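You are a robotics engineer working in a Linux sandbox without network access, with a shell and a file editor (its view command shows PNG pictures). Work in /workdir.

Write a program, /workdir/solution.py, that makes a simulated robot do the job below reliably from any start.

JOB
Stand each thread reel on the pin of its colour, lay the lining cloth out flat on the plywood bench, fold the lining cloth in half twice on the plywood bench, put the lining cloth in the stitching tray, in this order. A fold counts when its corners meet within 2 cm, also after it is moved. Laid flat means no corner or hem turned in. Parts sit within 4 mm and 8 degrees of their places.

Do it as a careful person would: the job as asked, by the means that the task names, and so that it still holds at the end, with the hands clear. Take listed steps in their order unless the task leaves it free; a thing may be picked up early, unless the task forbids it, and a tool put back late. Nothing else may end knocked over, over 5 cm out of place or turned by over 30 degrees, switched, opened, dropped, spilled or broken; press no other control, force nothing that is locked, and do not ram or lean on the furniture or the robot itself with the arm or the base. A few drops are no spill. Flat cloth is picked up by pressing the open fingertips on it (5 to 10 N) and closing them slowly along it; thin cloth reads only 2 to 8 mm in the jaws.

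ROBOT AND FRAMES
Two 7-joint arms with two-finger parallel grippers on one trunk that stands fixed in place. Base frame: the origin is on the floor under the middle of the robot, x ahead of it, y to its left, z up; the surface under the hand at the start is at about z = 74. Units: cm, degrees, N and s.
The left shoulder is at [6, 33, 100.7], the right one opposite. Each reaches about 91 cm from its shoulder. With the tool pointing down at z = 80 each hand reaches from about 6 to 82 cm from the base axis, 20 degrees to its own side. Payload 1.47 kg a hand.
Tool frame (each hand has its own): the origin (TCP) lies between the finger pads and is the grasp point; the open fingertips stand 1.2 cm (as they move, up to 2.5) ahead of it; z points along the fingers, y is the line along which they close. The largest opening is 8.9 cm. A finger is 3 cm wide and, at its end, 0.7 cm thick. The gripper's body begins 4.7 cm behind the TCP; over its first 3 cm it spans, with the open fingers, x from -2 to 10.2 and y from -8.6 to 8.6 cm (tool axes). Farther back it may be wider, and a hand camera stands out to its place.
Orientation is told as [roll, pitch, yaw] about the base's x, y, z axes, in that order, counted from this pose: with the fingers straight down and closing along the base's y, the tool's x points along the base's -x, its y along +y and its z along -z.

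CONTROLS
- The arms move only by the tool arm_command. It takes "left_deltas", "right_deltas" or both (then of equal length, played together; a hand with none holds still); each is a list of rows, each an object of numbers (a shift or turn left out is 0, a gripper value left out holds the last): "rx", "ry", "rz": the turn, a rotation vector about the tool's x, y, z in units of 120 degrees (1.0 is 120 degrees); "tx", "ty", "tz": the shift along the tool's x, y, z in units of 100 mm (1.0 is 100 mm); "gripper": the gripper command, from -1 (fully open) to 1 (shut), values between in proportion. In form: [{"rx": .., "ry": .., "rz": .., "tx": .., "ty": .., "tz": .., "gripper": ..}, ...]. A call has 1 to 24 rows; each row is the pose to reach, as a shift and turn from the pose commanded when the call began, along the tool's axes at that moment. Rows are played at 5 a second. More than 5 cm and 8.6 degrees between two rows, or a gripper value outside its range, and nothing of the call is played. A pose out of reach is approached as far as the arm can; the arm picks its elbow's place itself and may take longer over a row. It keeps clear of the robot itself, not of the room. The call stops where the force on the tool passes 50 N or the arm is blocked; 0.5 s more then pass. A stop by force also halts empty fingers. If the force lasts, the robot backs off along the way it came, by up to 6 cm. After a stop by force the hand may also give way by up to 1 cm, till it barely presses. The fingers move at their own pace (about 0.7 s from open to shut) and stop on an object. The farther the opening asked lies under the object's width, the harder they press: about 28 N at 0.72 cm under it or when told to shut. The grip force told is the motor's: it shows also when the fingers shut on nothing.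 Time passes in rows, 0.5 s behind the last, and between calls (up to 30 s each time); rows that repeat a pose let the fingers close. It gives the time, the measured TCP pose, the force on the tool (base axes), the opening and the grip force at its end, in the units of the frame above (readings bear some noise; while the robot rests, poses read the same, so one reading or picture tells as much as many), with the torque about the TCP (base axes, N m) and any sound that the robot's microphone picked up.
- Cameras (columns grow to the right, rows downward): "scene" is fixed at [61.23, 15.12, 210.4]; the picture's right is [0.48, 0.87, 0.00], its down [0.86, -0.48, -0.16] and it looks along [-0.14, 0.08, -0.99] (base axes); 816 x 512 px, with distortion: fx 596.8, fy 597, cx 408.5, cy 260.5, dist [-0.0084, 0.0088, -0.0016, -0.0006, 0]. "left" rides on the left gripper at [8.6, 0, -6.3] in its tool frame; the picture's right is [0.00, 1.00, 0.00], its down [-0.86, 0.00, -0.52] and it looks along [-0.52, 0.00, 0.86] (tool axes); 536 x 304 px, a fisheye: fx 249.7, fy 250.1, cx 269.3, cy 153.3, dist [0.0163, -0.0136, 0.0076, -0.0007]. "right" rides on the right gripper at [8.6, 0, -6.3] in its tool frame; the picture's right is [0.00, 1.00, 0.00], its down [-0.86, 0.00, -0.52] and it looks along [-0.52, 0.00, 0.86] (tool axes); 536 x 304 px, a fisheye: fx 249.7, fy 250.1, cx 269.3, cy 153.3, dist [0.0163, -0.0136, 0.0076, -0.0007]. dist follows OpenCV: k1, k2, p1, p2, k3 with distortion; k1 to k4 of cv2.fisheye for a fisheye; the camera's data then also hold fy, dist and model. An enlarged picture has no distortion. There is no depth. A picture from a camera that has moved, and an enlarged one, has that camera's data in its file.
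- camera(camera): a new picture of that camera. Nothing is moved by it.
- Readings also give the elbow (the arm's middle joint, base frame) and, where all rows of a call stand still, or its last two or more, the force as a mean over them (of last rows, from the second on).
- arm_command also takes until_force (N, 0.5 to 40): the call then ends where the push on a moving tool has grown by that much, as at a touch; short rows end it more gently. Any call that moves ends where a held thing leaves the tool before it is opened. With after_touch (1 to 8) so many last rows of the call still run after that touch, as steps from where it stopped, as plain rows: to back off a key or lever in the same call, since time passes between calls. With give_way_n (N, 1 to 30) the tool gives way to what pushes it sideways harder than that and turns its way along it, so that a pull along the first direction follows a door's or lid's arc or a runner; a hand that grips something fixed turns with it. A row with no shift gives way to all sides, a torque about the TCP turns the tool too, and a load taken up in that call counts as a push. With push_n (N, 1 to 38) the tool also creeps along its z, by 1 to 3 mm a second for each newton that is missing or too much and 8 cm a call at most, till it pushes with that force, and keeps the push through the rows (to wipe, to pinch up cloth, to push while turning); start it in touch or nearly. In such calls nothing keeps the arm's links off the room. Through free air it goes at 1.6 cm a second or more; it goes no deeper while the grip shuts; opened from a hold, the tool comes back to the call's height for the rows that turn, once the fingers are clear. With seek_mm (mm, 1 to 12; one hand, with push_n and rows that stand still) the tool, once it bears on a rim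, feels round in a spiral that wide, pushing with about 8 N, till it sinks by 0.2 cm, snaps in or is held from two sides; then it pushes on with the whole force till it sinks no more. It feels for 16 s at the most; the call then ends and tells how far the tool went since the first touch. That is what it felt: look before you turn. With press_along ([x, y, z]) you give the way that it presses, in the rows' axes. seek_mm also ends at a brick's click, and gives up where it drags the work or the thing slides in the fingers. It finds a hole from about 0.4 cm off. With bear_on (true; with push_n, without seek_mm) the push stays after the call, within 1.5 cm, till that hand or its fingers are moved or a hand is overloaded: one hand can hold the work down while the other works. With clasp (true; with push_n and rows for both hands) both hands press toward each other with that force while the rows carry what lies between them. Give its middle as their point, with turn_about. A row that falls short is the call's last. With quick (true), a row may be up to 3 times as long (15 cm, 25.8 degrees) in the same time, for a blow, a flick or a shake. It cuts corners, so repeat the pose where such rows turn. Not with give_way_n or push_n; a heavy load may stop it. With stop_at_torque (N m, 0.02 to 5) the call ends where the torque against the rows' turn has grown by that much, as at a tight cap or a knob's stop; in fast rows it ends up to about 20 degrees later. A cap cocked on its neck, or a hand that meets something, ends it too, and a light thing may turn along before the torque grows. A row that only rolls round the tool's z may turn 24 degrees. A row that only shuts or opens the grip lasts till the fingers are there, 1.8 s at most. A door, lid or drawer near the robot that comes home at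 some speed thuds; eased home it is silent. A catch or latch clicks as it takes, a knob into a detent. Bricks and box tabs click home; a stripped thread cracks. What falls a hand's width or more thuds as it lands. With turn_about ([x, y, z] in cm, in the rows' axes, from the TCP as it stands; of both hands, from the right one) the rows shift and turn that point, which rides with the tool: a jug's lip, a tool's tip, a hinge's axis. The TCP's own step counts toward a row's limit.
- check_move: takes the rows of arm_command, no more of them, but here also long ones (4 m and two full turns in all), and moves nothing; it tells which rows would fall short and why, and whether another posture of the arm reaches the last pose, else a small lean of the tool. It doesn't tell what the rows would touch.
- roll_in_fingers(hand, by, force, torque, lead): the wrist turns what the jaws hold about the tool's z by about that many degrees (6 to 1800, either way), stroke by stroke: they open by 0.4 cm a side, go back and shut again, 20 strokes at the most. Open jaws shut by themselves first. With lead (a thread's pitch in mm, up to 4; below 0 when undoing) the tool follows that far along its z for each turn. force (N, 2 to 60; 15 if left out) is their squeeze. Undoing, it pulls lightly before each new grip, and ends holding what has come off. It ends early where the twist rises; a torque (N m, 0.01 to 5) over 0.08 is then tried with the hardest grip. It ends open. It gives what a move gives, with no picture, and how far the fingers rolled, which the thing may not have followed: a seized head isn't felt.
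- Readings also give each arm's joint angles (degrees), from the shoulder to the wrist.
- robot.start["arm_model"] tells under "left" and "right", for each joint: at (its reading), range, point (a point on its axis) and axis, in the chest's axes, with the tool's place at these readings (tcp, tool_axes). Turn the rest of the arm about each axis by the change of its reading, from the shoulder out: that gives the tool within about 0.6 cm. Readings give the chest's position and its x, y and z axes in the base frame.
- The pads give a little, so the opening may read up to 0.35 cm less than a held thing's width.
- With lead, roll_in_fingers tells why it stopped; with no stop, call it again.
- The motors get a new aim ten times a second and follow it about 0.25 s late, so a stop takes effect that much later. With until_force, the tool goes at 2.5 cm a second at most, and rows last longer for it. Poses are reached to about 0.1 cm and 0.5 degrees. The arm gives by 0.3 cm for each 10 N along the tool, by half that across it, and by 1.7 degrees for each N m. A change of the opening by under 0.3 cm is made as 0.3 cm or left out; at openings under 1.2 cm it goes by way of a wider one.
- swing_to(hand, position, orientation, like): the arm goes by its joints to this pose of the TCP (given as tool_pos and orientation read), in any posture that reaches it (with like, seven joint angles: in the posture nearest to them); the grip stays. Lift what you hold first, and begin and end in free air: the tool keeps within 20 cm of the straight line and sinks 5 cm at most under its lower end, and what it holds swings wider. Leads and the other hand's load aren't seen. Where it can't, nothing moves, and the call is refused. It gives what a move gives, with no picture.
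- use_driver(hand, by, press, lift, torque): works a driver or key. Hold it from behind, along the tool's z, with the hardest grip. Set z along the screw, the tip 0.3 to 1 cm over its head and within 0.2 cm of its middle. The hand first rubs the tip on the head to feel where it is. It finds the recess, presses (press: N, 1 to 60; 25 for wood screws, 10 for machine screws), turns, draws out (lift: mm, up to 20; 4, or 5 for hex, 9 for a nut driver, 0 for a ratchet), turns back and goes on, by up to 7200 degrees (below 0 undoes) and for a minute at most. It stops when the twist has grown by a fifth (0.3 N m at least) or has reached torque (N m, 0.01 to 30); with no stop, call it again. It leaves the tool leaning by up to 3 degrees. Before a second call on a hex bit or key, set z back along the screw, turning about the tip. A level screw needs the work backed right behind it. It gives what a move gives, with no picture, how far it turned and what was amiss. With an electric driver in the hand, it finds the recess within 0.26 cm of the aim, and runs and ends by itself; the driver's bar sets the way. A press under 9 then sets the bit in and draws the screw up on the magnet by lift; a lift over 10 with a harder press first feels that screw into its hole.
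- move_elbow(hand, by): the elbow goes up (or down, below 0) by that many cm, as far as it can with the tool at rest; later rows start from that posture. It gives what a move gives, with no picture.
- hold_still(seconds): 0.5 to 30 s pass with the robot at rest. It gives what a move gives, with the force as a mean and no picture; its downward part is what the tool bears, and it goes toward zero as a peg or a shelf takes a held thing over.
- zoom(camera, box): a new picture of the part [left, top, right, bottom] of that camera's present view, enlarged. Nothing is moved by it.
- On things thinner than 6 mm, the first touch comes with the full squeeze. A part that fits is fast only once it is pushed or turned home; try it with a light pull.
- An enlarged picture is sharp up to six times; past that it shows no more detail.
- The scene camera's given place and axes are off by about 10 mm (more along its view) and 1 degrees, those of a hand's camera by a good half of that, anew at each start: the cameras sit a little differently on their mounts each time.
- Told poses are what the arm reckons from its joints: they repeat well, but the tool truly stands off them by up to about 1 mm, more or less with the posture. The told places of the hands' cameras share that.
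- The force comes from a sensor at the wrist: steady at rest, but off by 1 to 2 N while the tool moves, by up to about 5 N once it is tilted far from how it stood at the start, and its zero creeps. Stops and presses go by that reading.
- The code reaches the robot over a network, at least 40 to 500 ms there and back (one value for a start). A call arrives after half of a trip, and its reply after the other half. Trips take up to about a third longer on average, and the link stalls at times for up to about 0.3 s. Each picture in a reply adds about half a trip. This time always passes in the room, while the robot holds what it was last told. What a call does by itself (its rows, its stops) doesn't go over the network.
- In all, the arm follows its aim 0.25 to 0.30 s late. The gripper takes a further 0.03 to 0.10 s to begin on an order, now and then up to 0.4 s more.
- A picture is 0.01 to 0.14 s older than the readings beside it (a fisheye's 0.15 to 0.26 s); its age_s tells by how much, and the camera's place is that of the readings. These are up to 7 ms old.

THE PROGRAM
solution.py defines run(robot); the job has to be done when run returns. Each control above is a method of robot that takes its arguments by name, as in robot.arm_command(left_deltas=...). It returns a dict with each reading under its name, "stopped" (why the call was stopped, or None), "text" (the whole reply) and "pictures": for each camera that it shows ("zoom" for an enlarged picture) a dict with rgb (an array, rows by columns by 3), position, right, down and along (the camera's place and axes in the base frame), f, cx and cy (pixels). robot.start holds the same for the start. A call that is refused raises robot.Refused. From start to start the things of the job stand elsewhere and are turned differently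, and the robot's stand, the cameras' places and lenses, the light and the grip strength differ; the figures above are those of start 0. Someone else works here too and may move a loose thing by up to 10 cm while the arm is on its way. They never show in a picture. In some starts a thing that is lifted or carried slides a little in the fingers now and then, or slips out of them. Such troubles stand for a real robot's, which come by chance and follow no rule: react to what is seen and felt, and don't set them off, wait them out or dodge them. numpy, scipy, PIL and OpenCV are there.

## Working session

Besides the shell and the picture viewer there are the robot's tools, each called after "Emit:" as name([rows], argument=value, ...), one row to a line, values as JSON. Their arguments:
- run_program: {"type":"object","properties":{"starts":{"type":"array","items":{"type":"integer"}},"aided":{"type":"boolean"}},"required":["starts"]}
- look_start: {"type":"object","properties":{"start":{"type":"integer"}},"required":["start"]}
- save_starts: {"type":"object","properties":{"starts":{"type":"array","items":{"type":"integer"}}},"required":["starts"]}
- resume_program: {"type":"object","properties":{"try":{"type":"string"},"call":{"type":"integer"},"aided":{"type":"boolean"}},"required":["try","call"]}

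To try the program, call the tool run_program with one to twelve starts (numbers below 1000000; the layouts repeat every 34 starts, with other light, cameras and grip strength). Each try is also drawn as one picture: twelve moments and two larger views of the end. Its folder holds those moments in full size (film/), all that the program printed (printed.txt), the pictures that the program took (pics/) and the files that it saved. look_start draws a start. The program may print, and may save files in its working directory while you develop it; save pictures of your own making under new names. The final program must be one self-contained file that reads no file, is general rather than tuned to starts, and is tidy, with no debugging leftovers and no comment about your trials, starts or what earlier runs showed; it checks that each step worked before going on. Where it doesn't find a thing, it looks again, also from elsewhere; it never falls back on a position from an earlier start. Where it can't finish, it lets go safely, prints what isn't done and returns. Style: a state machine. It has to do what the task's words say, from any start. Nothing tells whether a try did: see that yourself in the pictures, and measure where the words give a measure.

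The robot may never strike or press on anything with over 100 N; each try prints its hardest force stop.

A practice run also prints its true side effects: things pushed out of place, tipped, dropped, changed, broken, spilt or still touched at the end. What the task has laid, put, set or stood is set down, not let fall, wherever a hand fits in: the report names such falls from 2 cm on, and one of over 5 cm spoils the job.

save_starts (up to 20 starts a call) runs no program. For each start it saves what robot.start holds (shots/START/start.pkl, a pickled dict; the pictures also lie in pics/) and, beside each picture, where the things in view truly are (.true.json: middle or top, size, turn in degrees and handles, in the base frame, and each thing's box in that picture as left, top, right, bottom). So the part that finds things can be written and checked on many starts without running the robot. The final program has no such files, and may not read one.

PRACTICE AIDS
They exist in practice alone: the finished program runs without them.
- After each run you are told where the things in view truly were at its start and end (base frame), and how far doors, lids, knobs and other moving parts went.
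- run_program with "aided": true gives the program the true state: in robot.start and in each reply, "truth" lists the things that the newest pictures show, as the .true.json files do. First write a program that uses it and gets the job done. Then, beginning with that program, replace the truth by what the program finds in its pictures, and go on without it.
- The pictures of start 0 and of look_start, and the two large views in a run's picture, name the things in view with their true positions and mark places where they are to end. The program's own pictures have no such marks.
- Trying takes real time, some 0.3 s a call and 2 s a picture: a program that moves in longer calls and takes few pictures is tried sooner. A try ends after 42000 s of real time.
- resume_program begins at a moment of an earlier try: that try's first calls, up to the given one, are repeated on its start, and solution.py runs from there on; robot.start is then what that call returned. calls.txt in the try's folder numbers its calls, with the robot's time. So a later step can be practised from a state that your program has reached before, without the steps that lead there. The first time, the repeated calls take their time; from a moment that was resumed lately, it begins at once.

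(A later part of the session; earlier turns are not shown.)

```bash
cd /workdir && cat src/h_cloth.py
```

```text
# ---------------------------------------------------------------- states: the cloth

PINCH_OPENING, PINCH_DEPTH, PINCH_FORCE = 5.5, 4.0, 7.0
LETTING_OPENING, LETTING_Z = 4.5, BENCH_Z + 1.1
ARM_GIVE = 0.03  # cm for each newton


@dataclass(frozen=True)
class Pinch:
    """A hold on an edge of the cloth, which leaves its corner by the way along. One finger presses
    on the spot; the other sweeps the edge toward it, straight inward or askew by some degrees."""
    corner: np.ndarray
    along: np.ndarray
    inward: np.ndarray
    layers: int = 1
    inset: float = 2.0
    depth: float = PINCH_DEPTH
    skew: float = 0.0

    @property
    def sweep(self):
        return way(self.skew) @ [self.inward, self.along]

    @property
    def spot(self):
        return self.corner + (self.inset + self.skew / 40) * self.along + self.depth * self.inward

    def seen_in(self, view, shown=(10.0, 8.0)):
        z = BENCH_Z + self.layers * CLOTH_THICKNESS / 2
        return replace(self, corner=find_corner(view, self.corner, (self.along, self.inward), shown, z))

    def pose(self, turn, opening, z):
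        """The pose at an opening; it tips so that the outer finger is on the bench, under all layers."""
        tip = math.degrees(math.asin(TIP_PER_LAYER * (self.layers - 1) / (opening + 1.4)))
        return turn.leaning(tip * self.sweep).touching(at(self.spot - opening / 2 * self.sweep, z), opening)


TIP_PER_LAYER = 0.1


def corner_pinch(corners, k, toward, **how):
    """The pinch at one of four corners, on its edge toward the next (1) or the last one (-1)."""
    along = unit(corners[(k + toward) % 4] - corners[k % 4])
    return Pinch(corners[k % 4], along, toward * across(along), **how)


class ClothStates:
    """The states that lay the cloth out, fold it and put it in the tray."""

    def begin_cloth(self):
        self.place.heap = []
        self.fallback = self.recover_cloth
        return self.look_at_cloth

    def look_at_cloth(self):
        """Tells from the cloth's outline how far the job has come, and so what is next."""
        last, self.cloth = self.cloth, self.place.cloth_outline()
        folds = self.folds_seen()
        self.folds = folds if folds is not None and folds <= self.folds_tried else None
        if self.folds is None:
            self.folds_tried = 0
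            self.tries["stuck"] = self.tries["stuck"] + 1 if last and abs(self.cloth.area / last.area - 1) < 0.04 else 0
            return self.lift_cloth
        if self.folds < 2:
            return self.fold_cloth
        return None if self.place.in_tray(self.cloth.rim) else self.carry_cloth

    def folds_seen(self):
        """How often the cloth is neatly folded, 0 if it lies flat; None if it is neither."""
        sides = self.cloth.sides
        for halved in itertools.product((0, 1), (0, 1)):
            folds = sum(halved)
            wanted = np.tile(np.divide(CLOTH_SIDES, np.exp2(halved)), 2)
            off = min(np.abs(np.roll(sides, k) - wanted).max() for k in (0, 1))
            if max(off, self.cloth.unevenness) < (1.3, 2.0, 2.5)[folds]:
                return folds
        return None

    def cloth_routes(self, options, **how):
        if not all(options.values()):
            return []
        if len(options) == 1:
            how["other"] = self.place.parking(OTHER[next(iter(options))]).postures
        return self.body.routes_together(options, PINCH_OPENING, self.place.blocks(), **how)

    def pinch_options(self, hand, pinch, onward):
        """The ways to take a pinch and go on; onward yields costs and further poses for a pinch and a turn."""
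        grips = []
        for skew, side, tilt in itertools.product((0.0, 40.0), (90, -90), (0, 14, -14, 28, -28, 42)):
            askew = replace(pinch, skew=skew)
            turn = self.body.arm[hand].unwound(Pose.tilted(at(askew.spot, BENCH_Z), bearing(askew.sweep) + side, tilt))
            grip = askew.pose(turn, PINCH_OPENING, BENCH_Z)
            cost = abs(tilt) + skew + 10 * (way(turn.heading) @ pinch.along > 0)
            grips.append((cost, [grip.at_height(TRAVEL_Z), grip], (askew, turn)))
        clear = [route.keys for route in self.body.routes(hand, grips, PINCH_OPENING, self.place.blocks()) if route.room > 0]
        grips = sorted((grip for grip in grips if any(grip[1] is keys for keys in clear)), key=lambda grip: grip[0])
        return [(cost + more, keys + poses, (*note, *rest))
                for cost, keys, note in grips[:7] for more, poses, *rest in onward(*note)]

    def letting_go(self, hand, spot, heading, lean, ahead, z=LETTING_Z):
        """The poses to put a held edge down at a spot, stroke it out ahead and leave it."""
        down = self.body.arm[hand].reaching(at(spot, z), heading, lean)
        opened = down.touching(at(spot + LETTING_OPENING / 2 * ahead, z), LETTING_OPENING)
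        stroked = opened.shifted(3.5 * ahead)
        return [down, opened, stroked, stroked.shifted(-3.0 * ahead).at_height(TRAVEL_Z)]

    def let_cloth_go(self, poses):
        """Follows the last poses of letting_go, a list for each hand."""
        opened, stroked, clear = ({hand: keys[k] for hand, keys in poses.items()} for k in (-3, -2, -1))
        self.holding = []
        self.body.move({**opened, "open": dict.fromkeys(poses, LETTING_OPENING), "speed": 3.0},
                       {**stroked, "speed": 6.0}, {hand: pose.raised(3.0) for hand, pose in stroked.items()}, clear)

    def approach(self, routes):
        for hand in set(HANDS) - {route.hand for route in routes}:
            self.place.park(hand)
        for route in sorted(routes, key=lambda route: -route.keys[0].pos[0]):
            self.place.go(route)
        self.body.move({**{route.hand: route.keys[1].raised(7.0) for route in routes},
                        "open": {route.hand: PINCH_OPENING for route in routes}})

    def pinch(self, grips):
        """Presses the fingers on the cloth, shuts them along the bench and lifts a little.
        grips: for each hand a pinch and the turn of the tool. Notes the hands that hold the cloth."""
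        body = self.body

        def poses(opening, z):
            return {hand: pinch.pose(turn, opening, z) for hand, (pinch, turn) in grips.items()}

        free = {hand: body.force(hand)[2] for hand in grips}
        body.move({**poses(PINCH_OPENING, BENCH_Z + 1.5), "open": dict.fromkeys(grips, PINCH_OPENING), "speed": 10.0},
                  {**poses(PINCH_OPENING, BENCH_Z), "speed": 3.0})
        tracks = {}
        for hand, (pinch, turn) in grips.items():
            z = BENCH_Z + ARM_GIVE * min(body.force(hand)[2] - free[hand] - PINCH_FORCE, 0.0)
            openings = [PINCH_OPENING, *np.linspace(PINCH_OPENING, 0.0, 11), 0.0, 0.0]
            tracks[hand] = [(pinch.pose(turn, opening, z), opening) for opening in openings]
            tracks[hand] += [(turn.touching(at(pinch.spot, BENCH_Z + 2.0)).blend(tracks[hand][-1][0], t), 0.0)
                             for t in (0.67, 0.33, 0.0)]
        self.holding = sorted({*self.holding, *grips})
        body.check(body.play(tracks))
        self.holding = [hand for hand in self.holding if body.opening(hand) > 0.05]

    # Laying it out.

    def places_to_lay(self, width):
        """Frames for the cloth's near edge on the bare bench, the best first."""
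        place = self.place
        depth = CLOTH_SIDES[int(width < np.mean(CLOTH_SIDES))]
        shape = Grid((0.0, -0.5), (1.01, 0.51), 1 / 16).points(0.0)[..., :2].reshape(-1, 2) * [depth, width]
        frames = [Frame(place.corner + [ahead, aside], turn) for ahead in (3.0, 5.5, 8.0, 11.0)
                  for aside in np.arange(45.0, 95.0) for turn in range(-20, 21, 4)]
        blocks = [block(place.tray.centre, TRAY_HALF, yaw=place.tray.yaw, rounding=1.0), *place.board_blocks()]
        points = np.array([frame.place(shape) for frame in frames])
        free = gaps(at(points, BENCH_Z - 30.0), blocks).min(1)
        front = points[..., 0].min(1)
        cost = (4 * np.maximum(2.5 - free, 0) - 0.3 * np.minimum(free, 6.0) + 6 * np.maximum(place.corner[0] + 2.5 - front, 0)
                + 0.3 * np.abs(front - 27.0) + np.array([abs(f.yaw) / 5 + abs(f.centre[1]) / 10 for f in frames]))
        best = []
        for k in np.argsort(cost)[:400]:
            if all(length(frames[k].centre - f.centre) + abs(frames[k].yaw - f.yaw) / 4 > 2.4 for f in best):
                best.append(frames[k])
        return best[:14]

    def lift_routes(self, tips):
        """Routes on which hands take tips of the cloth and hold it up between them, ready to be stretched."""
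        points = {hand: tip.point for hand, tip in tips.items()}
        middle = self.cloth.rim.mean(0)
        chords = {hand: points.get(OTHER[hand], middle) - points[hand] for hand in tips}
        width = np.clip(length(chords["left"]) - 5.0, 17.0, 30.0) if len(tips) == 2 else 0.0
        hang = self.places_to_lay(CLOTH_SIDES[0])[0].place([26.0, 0.0])
        options = {}
        for hand, tip in tips.items():
            toward = 1 if (tip.ways[0] - tip.ways[1]) @ chords[hand] > 0 else -1
            along = tip.ways[toward < 0]
            swing = wrap(-90 * SIDE[hand] - bearing(chords[hand])) + wrap(bearing(chords[hand]) - bearing(along))
            end = hang + [0.0, SIDE[hand] * width / 2]
            turned = width / 2 * unit(unit(-chords[hand]) + [0.0, SIDE[hand]])
            midway = (np.mean(list(points.values()), 0) + hang) / 2 + turned

            def onward(pinch, turn, arm=self.body.arm[hand], swing=swing * (width > 0), midway=midway, end=end):
                for lean in (0.0, 25.0):
                    yield lean / 5, [turn.touching(at(pinch.spot, BENCH_Z + 9.0)),
                                     arm.reaching(at(midway, 102.0), turn.heading + swing / 2, lean * way(arm.outward(midway))),
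                                     arm.reaching(at(end, 122.0), turn.heading + swing, lean * way(arm.outward(end)))]

            options[hand] = self.pinch_options(hand, Pinch(tip.point, along, toward * across(along)), onward)
        return self.cloth_routes(options)

    def lift_choices(self):
        """Yields lists of ways to take the cloth, the best first: by two tips, or else by one."""
        cloth = self.cloth
        pairs = [pair for pair in itertools.combinations(cloth.tips, 2) if length(pair[0].point - pair[1].point) > 17]
        pairs.sort(key=lambda pair: -cloth.worth(*pair))
        stuck = self.tries["stuck"] % 3
        for pair in pairs[stuck:8] if stuck < 2 or cloth.area > 0.85 * np.prod(CLOTH_SIDES) else []:
            yield [dict(zip(HANDS, pair)), dict(zip(HANDS, pair[::-1]))]
        for tip in sorted(cloth.tips, key=lambda tip: -tip.quality):
            yield [{hand: tip} for hand in HANDS]

    def lift_cloth(self):
        """Takes the cloth by what look like the ends of an edge, holds it up and stretches it."""
        body = self.body
        plans = (list(filter(None, map(self.lift_routes, ways))) for ways in self.lift_choices())
        routes = min(next(filter(None, plans), [[]]), key=total_price)
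        if not routes:
            raise Setback("no hand can take the lining cloth")
        self.approach(routes)
        self.pinch({route.hand: route.note for route in routes})
        missed = {r.hand: (replace(r.note[0], depth=6.0, inset=3.0), r.note[1]) for r in routes if r.hand not in self.holding}
        if missed:
            self.pinch(missed)
        if len(self.holding) < len(routes):
            raise Setback("the lining cloth is not in the fingers")
        body.move(*[{route.hand: route.keys[k] for route in routes} for k in (2, 3, 4)])
        if len(routes) == 2:
            spare = (np.hypot(*CLOTH_SIDES) - 6.0 - length(routes[0].keys[4].tips - routes[1].keys[4].tips)) / 2
            body.attempt({r.hand: r.keys[4].shifted([0.0, SIDE[r.hand] * spare]) for r in routes}, speed=2.5,
                         until_force=2.5)
        return self.lay_cloth

    def lay_routes(self, frame, width):
        options = {}
        for hand in self.holding:
            arm, here = self.body.arm[hand], self.body.pose(hand)
            spot, back = frame.place([PINCH_DEPTH, SIDE[hand] * width / 2]), frame.axes[0]
            heading = here.heading + wrap(2 * (frame.yaw + 90 - here.heading)) / 2
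            options[hand] = []
            for (run, height), lean in itertools.product(((54, 49), (49, 45), (44, 42), (38, 42)), (15, 0, -12, -25)):
                keys = [here, arm.reaching(at(spot + run * back, BENCH_Z + height), heading),
                        arm.reaching(at(spot + 5.0 * back, BENCH_Z + 3.0), heading, lean * back)]
                options[hand].append((run, abs(lean - 15), keys + self.letting_go(hand, spot, heading, lean * back, -back)))
        for run in (54, 49, 44, 38):
            routes = self.cloth_routes({hand: [o[1:] for o in options[hand] if o[0] == run] for hand in options}, onward=True)
            if routes:
                return routes
        return []

    def lay_cloth(self):
        """Lowers the hanging cloth while drawing it toward the robot, so that it trails out on the bench."""
        body = self.body
        self.holding = [hand for hand in self.holding if body.opening(hand) > 0.05]
        if not self.holding:
            return self.look_at_cloth
        for hand in set(HANDS) - set(self.holding):
            self.place.park(hand)
        width = length(body.pose("left").tips - body.pose("right").tips) - 0.8 if len(self.holding) == 2 else 0.0
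        frames = self.places_to_lay(np.clip(width + 4.0, *CLOTH_SIDES))
        widths = sorted({min(width, side - 3.0) for side in CLOTH_SIDES}, reverse=True)
        routes = next(filter(None, (self.lay_routes(frame, width) for width in widths for frame in frames)), None)
        if not routes:
            raise Setback("there is no way to lay the lining cloth down")
        out, low, down = ({route.hand: route.keys[k] for route in routes} for k in (1, 2, 3))
        body.move({**out, "wait": 0.4}, low, {**down, "speed": 10.0})
        self.let_cloth_go({route.hand: route.keys for route in routes})
        return self.look_at_cloth

    # Folding it.

    def fold_poses(self, hand, pinch, turn, goal, lean):
        """The poses by which a pinched edge is turned over onto the edge of a goal, without dragging
        what lies under it: the sum of the way gone and the height stays the same on the way down."""
        arm = self.body.arm[hand]
        goal = replace(goal, skew=pinch.skew, depth=pinch.depth - 0.25)
        travel = length(goal.spot - pinch.spot)
        swing = wrap(bearing(-goal.sweep) - bearing(pinch.sweep))
        lean = turning(swing * UP)[:2, :2] @ turn.lean * (not pinch.skew) + lean * goal.sweep
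        z = BENCH_Z + 0.5 + 2 * pinch.layers * CLOTH_THICKNESS
        poses = []
        for share, height in ((0.2, 0.25 * travel), (0.55, 0.45 * travel + 1.0), (1.0, 1.8)):
            point = at(pinch.spot + share * (goal.spot - pinch.spot), z + height)
            poses.append(arm.reaching(point, turn.heading + share * swing, share * lean + (1 - share) * np.array(turn.lean)))
        return poses + self.letting_go(hand, goal.spot, turn.heading + swing, lean, -goal.sweep, z)

    def fold_routes(self, corners, side, layers):
        """The best routes for both hands to turn one side of a four-sided cloth onto the opposite one."""
        plans = []
        for hands in (HANDS, HANDS[::-1]):
            options = {}
            for hand, k, toward in zip(hands, (side, side + 1), (1, -1)):
                pinch = corner_pinch(corners, k, toward, layers=layers)
                goal = corner_pinch(corners, k - toward, -toward, layers=layers)
                options[hand] = self.pinch_options(hand, pinch, lambda *grip: [
                    (abs(lean), self.fold_poses(hand, *grip, goal, lean), goal, lean) for lean in (0, 18, -18, -34)])
            plans.append(self.cloth_routes(options))
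        return min(filter(None, plans), key=total_price, default=[])

    def plan_fold(self, corners, folds):
        """The price and the routes of the best next fold; a first one must leave a way for the second."""
        plans = [(math.inf, [])]
        sides = length(np.roll(corners, -1, 0) - corners)
        for side in np.argsort(sides)[:2] if folds else range(4):
            routes = self.fold_routes(corners, side, 2 ** folds)
            if routes:
                halved = np.roll(corners, -side, 0)
                halved[:2] = (halved[:2] + halved[:1:-1]) / 2
                plans.append((total_price(routes) + (0 if folds else min(self.plan_fold(halved, 1)[0], 1000)), routes))
        return min(plans, key=lambda plan: plan[0])

    def fold_cloth(self):
        body, place = self.body, self.place
        _, routes = self.plan_fold(self.cloth.corners, self.folds)
        if not routes:
            return self.lift_cloth
        self.approach(routes)
        grips = {route.hand: (route.note[0].seen_in(place.look(route.hand)), route.note[1]) for route in routes}
        self.pinch(grips)
        missed = {hand: (replace(pinch, depth=5.0), turn) for hand, (pinch, turn) in grips.items() if hand not in self.holding}
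        if missed:
            self.pinch(missed)
            grips.update(missed)
        if len(self.holding) < 2:
            raise Setback("the lining cloth is not in the fingers")
        self.folds_tried, self.fold_way = self.folds + 1, routes[0].note[0].inward
        goals, leans = ({route.hand: route.note[k] for route in routes} for k in (2, 3))
        for steps in ((0, 1), (2,)):
            poses = {hand: self.fold_poses(hand, *grips[hand], goals[hand], leans[hand]) for hand in HANDS}
            body.move(*[{hand: poses[hand][k] for hand in HANDS} for k in steps], speed=14.0)
            goals = {hand: goal.seen_in(place.look(hand), (10.0, 2.5)) for hand, goal in goals.items()}
        poses = {hand: self.fold_poses(hand, *grips[hand], goals[hand], leans[hand]) for hand in HANDS}
        body.move({hand: poses[hand][3] for hand in HANDS}, speed=5.0)
        self.let_cloth_go(poses)
        return self.look_at_cloth

    # Putting it away.

    def carry_poses(self, hand, pinch, turn, span):
        """Yields costs and poses to lay the folded cloth, held at the middle of a side, in the tray."""
        arm, tray = self.body.arm[hand], self.place.tray
        hanging = span - pinch.depth
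        for quarter, lean in itertools.product(range(4), (0.0, 20.0)):
            back = way(tray.yaw + 90 * quarter)
            swing = wrap(bearing(back) - bearing(pinch.inward))
            spot = tray.place(TRAY_BAY) + (pinch.depth - span / 2) * back
            start = hanging + TRAY_BAY_HALF[quarter % 2] - span / 2 - 1.8
            poses = [turn.touching(at(pinch.spot + 0.3 * hanging * pinch.inward, BENCH_Z + 0.7 * hanging)),
                     arm.reaching(at(pinch.spot + 0.5 * hanging * pinch.inward, 85.0 + hanging), turn.heading)]
            for run, z in ((start, 85.0 + hanging), (start, TRAY_FLOOR_Z + hanging + 1.0),
                           (0.55 * hanging, TRAY_FLOOR_Z + 0.72 * hanging), (0.13 * hanging, TRAY_FLOOR_Z + 0.3 * hanging),
                           (0.0, TRAY_FLOOR_Z + 0.9)):
                poses.append(arm.reaching(at(spot + run * back, z), turn.heading + swing, lean * back * (run < start)))
            opened = poses[-1].touching(at(spot - LETTING_OPENING / 2 * back, TRAY_FLOOR_Z + 0.9), LETTING_OPENING)
            cost = abs(swing) / 10 + 1.5 * length(np.subtract(poses[-1].lean, 8 * back)) + 4 * (quarter % 2 == 0)
            yield cost, poses + [opened, opened, opened.at_height(TRAVEL_Z)]

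    def carry_route(self, corners):
        """The best route for a hand to take the folded cloth by the middle of its last fold."""
        pinches = [corner_pinch(corners, k, 1, layers=4, inset=length(corners[k] - corners[k - 3]) / 2) for k in range(4)]
        pinch = max(pinches, key=lambda pinch: pinch.inward @ self.fold_way)
        span = 2 * (corners.mean(0) - pinch.corner) @ pinch.inward
        plans = [self.cloth_routes({hand: self.pinch_options(hand, pinch, lambda *grip: self.carry_poses(hand, *grip, span))})
                 for hand in HANDS]
        return min(itertools.chain(*plans), key=lambda route: route.price, default=None)

    def carry_cloth(self):
        body = self.body
        route = self.carry_route(self.cloth.corners)
        if route is None:
            return self.lift_cloth
        hand = route.hand
        self.approach([route])
        self.pinch({hand: route.note})
        if not self.holding:
            raise Setback("the lining cloth is not in the fingers")
        body.move(*[{hand: pose} for pose in route.keys[2:5]], speed=14.0)
        body.move(*[{hand: pose} for pose in route.keys[5:9]], speed=9.0)
        self.let_cloth_go({hand: route.keys})
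        return self.look_at_cloth

    def recover_cloth(self):
        """After a setback: a hanging cloth is laid down, a low one let go; then hands up and another look."""
        body = self.body
        self.holding = [hand for hand in self.holding if body.opening(hand) > 0.05]
        self.tries["hanging"] += 1
        if any(body.pose(hand).pos[2] > TRAVEL_Z for hand in self.holding) and self.tries["hanging"] % 3:
            return self.lay_cloth
        if self.holding:
            body.attempt({hand: body.pose(hand).at_height(BENCH_Z + 4.0) for hand in self.holding}, until_force=8)
            body.attempt({"open": dict.fromkeys(self.holding, PINCH_OPENING), "wait": 0.4})
            self.holding = []
        for hand in HANDS:
            body.withdraw(hand, TRAVEL_Z, self.place.blocks())
        return self.look_at_cloth
```

```bash
cd /workdir && cat src/b_arm.py src/c_body.py
```

```text
# ---------------------------------------------------------------- arm model

# The stretched right arm, seen from its shoulder; the left one is its mirror image.
JOINT_POINTS = np.array([[0, 0, 0], [0, 0, 0], [0, 0, 29.3], [5.25, 0, 29.3],
                         [-2.5, 0, 63.55], [-2.5, 0, 63.55], [-10.1, 0, 73.25]])
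TCP_POINT = np.array([-10.1, 0, 88.25])
JOINT_LOW = np.array([-168, -62, -168, 22, -168, -88, -168])
JOINT_HIGH = np.array([168, 112, 168, 172, 168, 170, 168])
# Balls that cover the links: link, middle, radius.
ARM_BALLS = np.array([
    [1, 0, 6, 0, 7], [1, 0, 5, 9, 6], [1, 0, 0, 17, 6], [2, 2, 1, 24, 6], [2, 5.25, 2, 29.3, 6],
    [3, 5.25, -7, 29.3, 6], [3, 1, -7, 34, 5.5], [3, -2.5, -4, 38, 5.5], [3, -2.5, 0, 42, 5.5],
    [4, -2.5, 0, 48, 5], [4, -2.5, -3.5, 54, 4], [4, -2.5, -6, 59, 4], [4, -2.5, -5, 63.55, 5],
    [5, -2.5, 0, 63.55, 5], [5, -2.5, 5, 63.55, 5], [5, -10.1, 4, 63.55, 5], [5, -10.1, 0, 64.5, 5],
    [5, -10.1, 0, 70, 5]])
# Balls that cover the gripper and its camera, in the tool's frame.
HAND_BALLS = np.array([
    [0, 0, -13, 4.2], [0, 2.6, -9.5, 3], [0, -2.6, -9.5, 3], [0, 0, -6.7, 2.2],
    [5.5, 0, -12, 1.8], [8.8, 0, -10, 1.8], [9.0, 1.0, -7.0, 2.2], [9.0, -1.0, -7.0, 2.2], [-4, 0, -13, 3.2]])
# The same for a finger: x, out from its pad, back from its tip, radius.
FINGER_BALLS = np.array([
    [1.05, 0.35, 0.5, 0.55], [-1.05, 0.35, 0.5, 0.55], [0, 0.35, 0.5, 0.55],
    [0.9, 0.6, 1.9, 0.75], [-0.9, 0.6, 1.9, 0.75], [0.7, 0.9, 3.4, 1.0], [-0.7, 0.9, 3.4, 1.0],
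    [0, 1.3, 4.9, 1.5], [0.9, 2.6, 6.2, 1.6], [-0.9, 2.6, 6.2, 1.6]])


@dataclass(frozen=True)
class Pose:
    """A tool pose. heading: the bearing of the camera's side with the fingers down.
    lean: the way in which the fingers are then tipped, as long as the angle in degrees."""
    pos: np.ndarray
    heading: float
    lean: tuple = (0.0, 0.0)

    @cached_property
    def axes(self):
        c, s = way(self.heading)
        upright = np.array([[c, s, 0.0], [s, -c, 0.0], [0.0, 0.0, -1.0]])
        return turning([self.lean[1], -self.lean[0], 0.0]) @ upright

    @staticmethod
    def tilted(pos, heading, tilt=0.0):
        return Pose(np.asarray(pos, float), heading, tuple(tilt * way(heading)))

    @staticmethod
    def from_axes(pos, axes):
        lean = unit(axes[:2, 2]) * math.degrees(math.acos(np.clip(-axes[2, 2], -1, 1)))
        return Pose(np.asarray(pos, float), bearing(axes[:, 0] @ turning([lean[1], -lean[0], 0.0])), tuple(lean))

    def to(self, pos):
        return replace(self, pos=np.asarray(pos, float))

    def shifted(self, by):
        by = np.asarray(by, float)
        return self.to(self.pos + (by if len(by) == 3 else at(by, 0.0)))

    def raised(self, by):
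        return self.shifted(by * UP)

    def at_height(self, z):
        return self.to(at(self.pos, z))

    def touching(self, point, opening=0.0):
        """The same turn, with the fingertips over a point and their lowest corner at its height."""
        x, y, z = self.axes.T
        return self.to(point + (1.5 * abs(x[2]) + (opening / 2 + 0.7) * abs(y[2])) * UP - tip_ahead(opening) * z)

    def turned(self, angle, about):
        """Turned about an upright line through a point."""
        turn = turning(angle * UP)
        return Pose(about + turn @ (self.pos - about), self.heading + angle, tuple(turn[:2, :2] @ self.lean))

    def leaning(self, by):
        return replace(self, lean=tuple(np.add(self.lean, by)))

    @property
    def tips(self):
        return self.pos + tip_ahead(0.0) * self.axes[:, 2]

    def is_near(self, other):
        return length(self.pos - other.pos) < 1.0 and np.abs(self.axes - other.axes).max() < 0.2

    def blend(self, other, t):
        lean = np.array(self.lean) * (1 - t) + np.array(other.lean) * t
        return Pose(self.pos * (1 - t) + other.pos * t,
                    self.heading * (1 - t) + other.heading * t, tuple(lean))


def tip_ahead(opening):
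    """How far the fingertips stand ahead of the TCP; they swing on links of 5.5 cm."""
    return np.sqrt(5.5 ** 2 - (np.asarray(opening) / 2 - 0.9) ** 2) - 3.0


class Arm:
    """Kinematics of one arm, for many postures (rows of joint angles) at once."""

    def __init__(self, hand, chest):
        self.side = SIDE[hand]
        self.shoulder = np.asarray(chest) + [6.0, 33.0 * self.side, 0.0]

    def outward(self, pos):
        return bearing(np.asarray(pos)[:2] - self.shoulder[:2])

    def unwound(self, pose, roll=0.0):
        """The same pose, with its heading within half a turn of where a roll of the wrist points."""
        near = self.outward(pose.pos) + self.side * roll
        return replace(pose, heading=near + wrap(pose.heading - near))

    def links(self, joints):
        """Each link's turn and the place of its joint."""
        count = len(joints)
        turn = np.broadcast_to(np.eye(3), (count, 3, 3))
        place = np.broadcast_to(self.shoulder, (count, 3))
        turns, places = [], []
        for k in range(7):
            place = place + turn @ (JOINT_POINTS[k] - JOINT_POINTS[max(k - 1, 0)])
            angle = np.radians(joints[:, k]) * (1.0 if k % 2 else -self.side)
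            a, b, fixed = (2, 0, 1) if k % 2 else (0, 1, 2)
            step = np.zeros((count, 3, 3))
            step[:, fixed, fixed] = 1.0
            step[:, a, a] = step[:, b, b] = np.cos(angle)
            step[:, b, a] = np.sin(angle)
            step[:, a, b] = -step[:, b, a]
            turn = turn @ step
            turns.append(turn)
            places.append(place)
        return np.stack(turns, 1), np.stack(places, 1)

    @staticmethod
    def tool(turns, places):
        return places[:, 6] + turns[:, 6] @ (TCP_POINT - JOINT_POINTS[6]), turns[:, 6] * [-1.0, -1.0, 1.0]

    def step_toward(self, joints, pos, axes, swivel=None):
        """One least-motion step toward tool poses. With swivel (degrees, outward positive)
        the elbow is steered too. Returns the new joints and the miss before the step, in cm."""
        turns, places = self.links(joints)
        tcp, tool_axes = self.tool(turns, places)
        spin = np.where((np.arange(7) % 2 == 1)[:, None], turns[..., 1], -self.side * turns[..., 2])
        jacobian = np.concatenate([np.cross(spin, tcp[:, None] - places) / 50.0, spin], 2)
        twist = 0.5 * np.cross(tool_axes, axes, axis=1).sum(2)
        error = np.concatenate([(pos - tcp) / 50.0, twist], 1)
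        miss = 50.0 * length(error)
        if swivel is not None:
            tips = np.cross(spin, spin[:, 3:4])[..., 2:] * (np.arange(7) < 3)[:, None]
            wanted = -self.side * np.sin(np.radians(swivel))
            jacobian = np.concatenate([jacobian, 0.3 * tips], 2)
            error = np.column_stack([error, 0.3 * (wanted - spin[:, 3, 2])])
        damping = 1e-4 + 0.05 * np.square(error).sum(1)
        normal = jacobian.transpose(0, 2, 1) @ jacobian + damping[:, None, None] * np.eye(error.shape[1])
        return joints + np.degrees(jacobian @ np.linalg.solve(normal, error[..., None]))[..., 0], miss

    def wrist(self, pos, axes):
        """For tool poses: the way out from the shoulder, the tool's tilt that way, and how far out
        and up the wrist is."""
        back = pos - 24.7 * axes[..., 2] - self.shoulder
        out = unit(back[:, :2])
        tilt = np.arctan2((axes[:, :2, 2] * out).sum(1), -axes[:, 2, 2])
        return out, tilt, length(back[:, :2]) - 7.6 * np.cos(tilt), back[:, 2] - 7.6 * np.sin(tilt)

    def reaching(self, point, heading, lean=(0.0, 0.0)):
        """The pose with the shut fingertips at a point; it leans outward as far as the reach demands."""
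        for more in range(0, 91, 6):
            pose = Pose(point, heading, lean).leaning(more * way(self.outward(point))).touching(point)
            if np.hypot(*self.wrist(pose.pos[None], pose.axes[None])[2:])[0] < 62.0:
                break
        return pose

    def solve(self, poses, swivel=0.0):
        """Elbow-up postures for poses, and which of them are reached within the joints' ranges."""
        pos = np.array([p.pos for p in poses])
        axes = np.array([p.axes for p in poses])
        out, tilt, radius, height = self.wrist(pos, axes)
        span = np.clip(np.hypot(radius, height), 12.0, 63.5)
        upper, fore = 29.77, 35.12
        shoulder = np.degrees(np.arctan2(radius, height)
                              - np.arccos((upper ** 2 + span ** 2 - fore ** 2) / (2 * upper * span))) - 10.2
        elbow = 202.9 - np.degrees(np.arccos((upper ** 2 + fore ** 2 - span ** 2) / (2 * upper * fore)))
        facing = np.degrees(np.arctan2(out[:, 1], out[:, 0]))
        roll = wrap(np.array([p.heading for p in poses]) - facing)
        zero = np.zeros(len(poses))
        joints = np.column_stack([-self.side * facing, shoulder, zero, elbow, zero,
                                  180 - np.degrees(tilt) - shoulder - elbow, self.side * roll])
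        for _ in range(14):
            joints, miss = self.step_toward(joints, pos, axes, swivel)
        return joints, (miss < 0.1) & self.in_range(joints)

    def follow(self, joints, paths):
        """The postures by which the arm follows paths (equally long lists of poses) from first
        postures, and which of the paths it can keep to."""
        postures, kept = [joints], np.ones(len(joints), bool)
        for poses in zip(*paths):
            pos, axes = np.array([p.pos for p in poses]), np.array([p.axes for p in poses])
            for _ in range(5):
                joints, miss = self.step_toward(joints, pos, axes)
            postures.append(joints)
            kept &= (miss < 0.2) & self.in_range(joints)
        return np.stack(postures, 1), kept

    @staticmethod
    def in_range(joints):
        """Within the joints' ranges, and away from where shoulder or wrist lose a freedom."""
        sines, cosines = np.sin(np.radians(joints)) ** 2, np.cos(np.radians(joints)) ** 2
        return (((joints > JOINT_LOW) & (joints < JOINT_HIGH)).all(-1)
                & (sines[..., 1] + cosines[..., 2] > 0.25) & (sines[..., 5] + cosines[..., 4] > 0.15))

    def balls(self, joints, opening):
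        """Middles and radii of the balls that cover arm, hand and fingers, in that order."""
        turns, places = self.links(joints)
        link = ARM_BALLS[:, 0].astype(int)
        offsets = ARM_BALLS[:, 1:4] * [1.0, -self.side, 1.0] - JOINT_POINTS[link]
        middles = places[:, link] + (turns[:, link] @ offsets[..., None])[..., 0]
        hand, radii = hand_balls(*self.tool(turns, places), opening)
        return np.concatenate([middles, hand], 1), np.concatenate([ARM_BALLS[:, 4], radii])


def hand_balls(pos, axes, opening):
    x, out, back, radius = FINGER_BALLS.T
    fingers = [np.column_stack([x, s * (opening / 2 + out), tip_ahead(opening) - back, radius]) for s in (1, -1)]
    balls = np.vstack([HAND_BALLS, *fingers])
    return pos[:, None] + balls[:, :3] @ axes.transpose(0, 2, 1), balls[:, 3]


# ---------------------------------------------------------------- motion

SWIVELS = (0.0, -25.0, 25.0)


class Setback(Exception):
    """A step has not gone as planned; the state machine looks again and decides anew."""


class NoWay(Setback):
    """An arm can't get where it should; it has touched nothing."""


def block(centre, half=(0.0, 0.0), top=300.0, bottom=0.0, yaw=0.0, rounding=0.0):
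    """An upright obstacle: a box in the plan, grown by rounding."""
    return [centre[0], centre[1], *half, *way(yaw), rounding, bottom, top]


def gaps(points, blocks):
    """The distance of each point from the nearest block; below zero inside."""
    nearest = np.full(points.shape[:-1], np.inf)
    for x, y, half_x, half_y, c, s, rounding, bottom, top in blocks:
        dx, dy = points[..., 0] - x, points[..., 1] - y
        a, b = np.abs(c * dx + s * dy) - half_x, np.abs(c * dy - s * dx) - half_y
        side = np.hypot(np.maximum(a, 0), np.maximum(b, 0)) + np.minimum(np.maximum(a, b), 0) - rounding
        over = np.maximum(points[..., 2] - top, bottom - points[..., 2])
        gap = np.hypot(np.maximum(side, 0), np.maximum(over, 0)) + np.minimum(np.maximum(side, over), 0)
        nearest = np.minimum(nearest, gap)
    return nearest


def apart(balls, other_balls):
    """The room to spare between the balls of the two arms, for each pair of postures."""
    (middles, radii), (others, other_radii) = balls, other_balls
    squares = (np.square(middles).sum(2)[:, :, None] + np.square(others).sum(2)[:, None]
               - 2 * middles @ others.transpose(0, 2, 1))
    return (np.sqrt(np.maximum(squares, 0)) - radii[:, None] - other_radii).min((1, 2)) - 2.0


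def between(keys, counts):
    """The poses along key poses, so many to each leg."""
    return [a.blend(b, k / n) for a, b, n in zip(keys, keys[1:], counts) for k in range(1, n + 1)]


def steps_needed(a, b, shift, turn):
    turned = abs(b.heading - a.heading) + length(np.subtract(b.lean, a.lean))
    return max(1, math.ceil(max(length(b.pos - a.pos) / shift, turned / turn)))


def leg_counts(options):
    """How many poses each leg needs to be checked at, whichever of the options is taken."""
    return np.max([[steps_needed(a, b, 4.0, 12.0) for a, b in zip(keys, keys[1:])]
                   for _, keys, *_ in options], 0).astype(int)


@dataclass
class Route:
    """Key poses for a hand, the postures along them, and the least room to spare in cm."""
    hand: str
    keys: list
    postures: np.ndarray
    room: float
    cost: float
    note: object = None

    @property
    def price(self):
        return self.cost + 40 * max(0.0, 1.0 - self.room)


def total_price(routes):
    return sum(route.price for route in routes)


class Body:
    """The two arms: their readings, and moves that keep clear of the blocks around them."""

    MARGINS = np.repeat([2.0, 0.7, 0.1], [len(ARM_BALLS), len(HAND_BALLS), 2 * len(FINGER_BALLS)])

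    def __init__(self, robot):
        self.robot = robot
        self.readings = dict(robot.start)
        self.arm = {h: Arm(h, robot.start["chest position"]) for h in HANDS}

    def call(self, control, **arguments):
        reply = getattr(self.robot, control)(**arguments)
        self.readings.update(reply)
        return reply

    @staticmethod
    def check(reply):
        if reply["stopped"]:
            raise Setback(reply["stopped"])

    def opening(self, hand):
        return self.readings[hand + "_width"]

    def force(self, hand):
        return np.array(self.readings[hand + "_ft_force"])

    def joints(self, hand):
        return np.array(self.readings[hand + "_joint angles"], float)

    def pose(self, hand):
        """The measured pose; its heading is unwound as the wrist joint is."""
        turn = Rotation.from_euler("xyz", self.readings[hand + "_orientation"], degrees=True)
        pose = Pose.from_axes(self.readings[hand + "_tool_pos"], turn.as_matrix() * [-1.0, 1.0, -1.0])
        return self.arm[hand].unwound(pose, self.joints(hand)[6])

    # Planning.

    def room(self, hand, postures, opening, blocks, other=None):
        """For each posture, the room to spare among blocks and beside the other arm's postures."""
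        middles, radii = self.arm[hand].balls(postures.reshape(-1, 7), opening)
        spare = gaps(middles, blocks) - radii - self.MARGINS
        solid = len(ARM_BALLS) + len(HAND_BALLS)
        above = middles[:, :solid, 2] - BENCH_Z - (radii + self.MARGINS)[:solid]
        room = np.minimum(spare.min(1), above.min(1))
        if other is not None:
            room = np.minimum(room, apart((middles, radii), self.arm[OTHER[hand]].balls(other.reshape(-1, 7), opening)))
        return room.reshape(postures.shape[:-1])

    def routes(self, hand, options, opening, blocks, other=None, counts=None, onward=False):
        """The routes for those options that a hand can follow, from any posture or onward from its
        present one. An option is a cost, a list of key poses and perhaps a note."""
        arm = self.arm[hand]
        if onward:
            swivels, first = np.zeros(len(options)), np.tile(self.joints(hand), (len(options), 1))
        else:
            swivels = np.repeat(SWIVELS, len(options))
            first, reached = arm.solve([option[1][0] for option in options] * len(SWIVELS), swivels)
            options = list(itertools.compress(options * len(SWIVELS), reached))
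            swivels, first = swivels[reached], first[reached]
        if not options:
            return []
        counts = leg_counts(options) if counts is None else counts
        postures, kept = arm.follow(first, [between(option[1], counts) for option in options])
        if not kept.any():
            return []
        rooms = self.room(hand, postures[kept], opening, blocks, other).min(1)
        return [Route(hand, options[k][1], postures[k], room, options[k][0] + abs(swivels[k]) / 10, *options[k][2:])
                for k, room in zip(np.flatnonzero(kept), rooms)]

    def clear_route(self, hand, options, opening, blocks, **how):
        """The cheapest route with room to spare, or None."""
        options = sorted(options, key=lambda option: option[0])
        for first in range(0, len(options), 40):
            routes = [r for r in self.routes(hand, options[first:first + 40], opening, blocks, **how) if r.room > 0]
            if routes:
                return min(routes, key=lambda route: route.price)
        return None

    def best_route(self, hand, options, opening, blocks):
        """The same beside the other arm as it stands; there has to be one."""
        route = self.clear_route(hand, options, opening, blocks, other=self.joints(OTHER[hand]))
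        if route is None:
            raise NoWay(f"no clear route for the {hand} hand")
        return route

    def routes_together(self, options, opening, blocks, **how):
        """The cheapest routes that hands can follow in step, given options for each; none if there are none."""
        counts = leg_counts(itertools.chain(*options.values()))
        choices = []
        for hand in sorted(options, reverse=True):
            choices.append([route for route in self.routes(hand, options[hand], opening, blocks, counts=counts, **how)
                            if route.room > 0])
            if not choices[-1]:
                return []
        balls = {id(route): self.arm[route.hand].balls(route.postures, opening) for route in itertools.chain(*choices)}
        for routes in sorted(itertools.product(*choices), key=total_price)[:400]:
            first = routes[0]
            if all(apart(balls[id(first)], balls[id(route)]).min() > 0 for route in routes[1:]):
                return list(routes)
        return []

    def swing_room(self, hand, starts, ends, blocks):
        """The room to spare along swings between postures."""
        shares = np.linspace(0.0, 1.0, 17)[:, None]
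        postures = starts[:, None] * (1 - shares) + ends[:, None] * shares
        return self.room(hand, postures, self.opening(hand), blocks, self.joints(OTHER[hand]))

    # Moving.

    def swing(self, hand, posture, splits=3):
        """Goes to a posture by the joints, in parts if the tool would stray far from a straight line."""
        arm = self.arm[hand]
        postures = np.linspace(self.joints(hand), posture, 9)
        pos, axes = arm.tool(*arm.links(postures))
        strays = length(pos - np.linspace(pos[0], pos[-1], 9)).max() > 19 or pos[:, 2].min() < pos[::8, 2].min() - 4
        if not (strays and splits):
            orientation = Rotation.from_matrix(axes[-1] * [-1.0, 1.0, -1.0]).as_euler("xyz", degrees=True)
            try:
                return self.check(self.call("swing_to", hand=hand, position=pos[-1].tolist(),
                                            orientation=orientation.tolist(), like=posture.tolist()))
            except self.robot.Refused as refusal:
                if not splits:
                    raise NoWay(str(refusal)) from refusal
        self.swing(hand, postures[4], splits - 1)
        return self.swing(hand, posture, splits - 1)

    def travel(self, route, blocks):
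        """Swings a hand to the beginning of a route, by way of another posture if need be."""
        hand, arm = route.hand, self.arm[route.hand]
        start, end = self.joints(hand)[None], route.postures[:1]
        direct = self.swing_room(hand, start, end, blocks)[0]
        needed = min(direct[0] - 0.5, direct[-1] - 0.5, 0.0)
        if direct.min() < needed:
            here, there = self.pose(hand), route.keys[0]
            poses = [here.blend(there, t).shifted([ahead, aside, up]) for aside in (0.0, -12.0)
                     for ahead in (0.0, 10.0, -12.0) for up in (4.0, 10.0, -5.0) for t in (0.5, 0.0, 1.0)]
            stops, reached = arm.solve(poses * len(SWIVELS), np.repeat(SWIVELS, len(poses)))
            room = np.minimum(self.swing_room(hand, start, stops, blocks), self.swing_room(hand, stops, end, blocks))
            room = np.where(reached, np.minimum(room.min(1), needed), -np.inf)
            if max(room.max(), direct.min()) < needed - 1.0:
                raise NoWay(f"no clear way for the {hand} arm")
            if room.max() > direct.min():
                self.swing(hand, stops[room.argmax()])
        self.swing(hand, end[0])

    def withdraw(self, hand, height, blocks):
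        """Takes a hand up to a height, by the way that leaves most room."""
        here = self.pose(hand)
        ends = [here.at_height(max(height, here.pos[2])).shifted(by) for by in [(0.0, 0.0), *5.0 * spokes(8)]]
        starts = np.tile(self.joints(hand), (len(ends), 1))
        postures, kept = self.arm[hand].follow(starts, [between([here, end], [6]) for end in ends])
        room = self.room(hand, postures, self.opening(hand), blocks, self.joints(OTHER[hand]))
        self.attempt({hand: ends[np.argmax(np.minimum(room, 0.0).mean(1) + kept)]}, speed=12.0)

    def play(self, tracks, **options):
        """Plays lists of (pose, opening), a list for each hand. Returns the last reply."""
        count = len(next(iter(tracks.values())))
        for first in range(0, count, 24):
            rows = {h + "_deltas": self.rows(t[first - 1][0] if first else self.pose(h), t[first:first + 24])
                    for h, t in tracks.items()}
            reply = self.call("arm_command", **rows, **options)
            if reply["stopped"]:
                break
        return reply

    @staticmethod
    def rows(now, track):
        back = now.axes.T
        rows = []
        for pose, opening in track:
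            shift = back @ (pose.pos - now.pos) / 10.0
            turn = Rotation.from_matrix(back @ pose.axes).as_rotvec(degrees=True) / 120.0
            row = dict(zip(("tx", "ty", "tz", "rx", "ry", "rz"), map(float, (*shift, *turn))))
            if opening is not None:
                row["gripper"] = float(np.clip(1.0 - 2.0 * opening / MAX_OPENING, -1.0, 1.0))
            rows.append(row)
        return rows

    def attempt(self, *legs, speed=22.0, **options):
        """Goes through legs and returns the last reply. A leg maps hands to poses and may hold
        "speed" (cm/s), "open" (hands to openings) and "wait" (seconds at its end)."""
        hands = [h for h in HANDS if any(h in leg or h in leg.get("open", {}) for leg in legs)]
        last = {h: self.pose(h) for h in hands}
        tracks = {h: [] for h in hands}
        for leg in legs:
            goal = {h: leg.get(h, last[h]) for h in hands}
            count = max(steps_needed(last[h], goal[h], leg.get("speed", speed) / 5.0, 7.5) for h in hands)
            for h in hands:
                poses = between([last[h], goal[h]], [count]) + [goal[h]] * round(5 * leg.get("wait", 0))
                tracks[h] += [(pose, leg.get("open", {}).get(h)) for pose in poses]
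            last = goal
        return self.play(tracks, **options)

    def move(self, *legs, **options):
        """The same for a move that must not be stopped."""
        self.check(self.attempt(*legs, **options))
```

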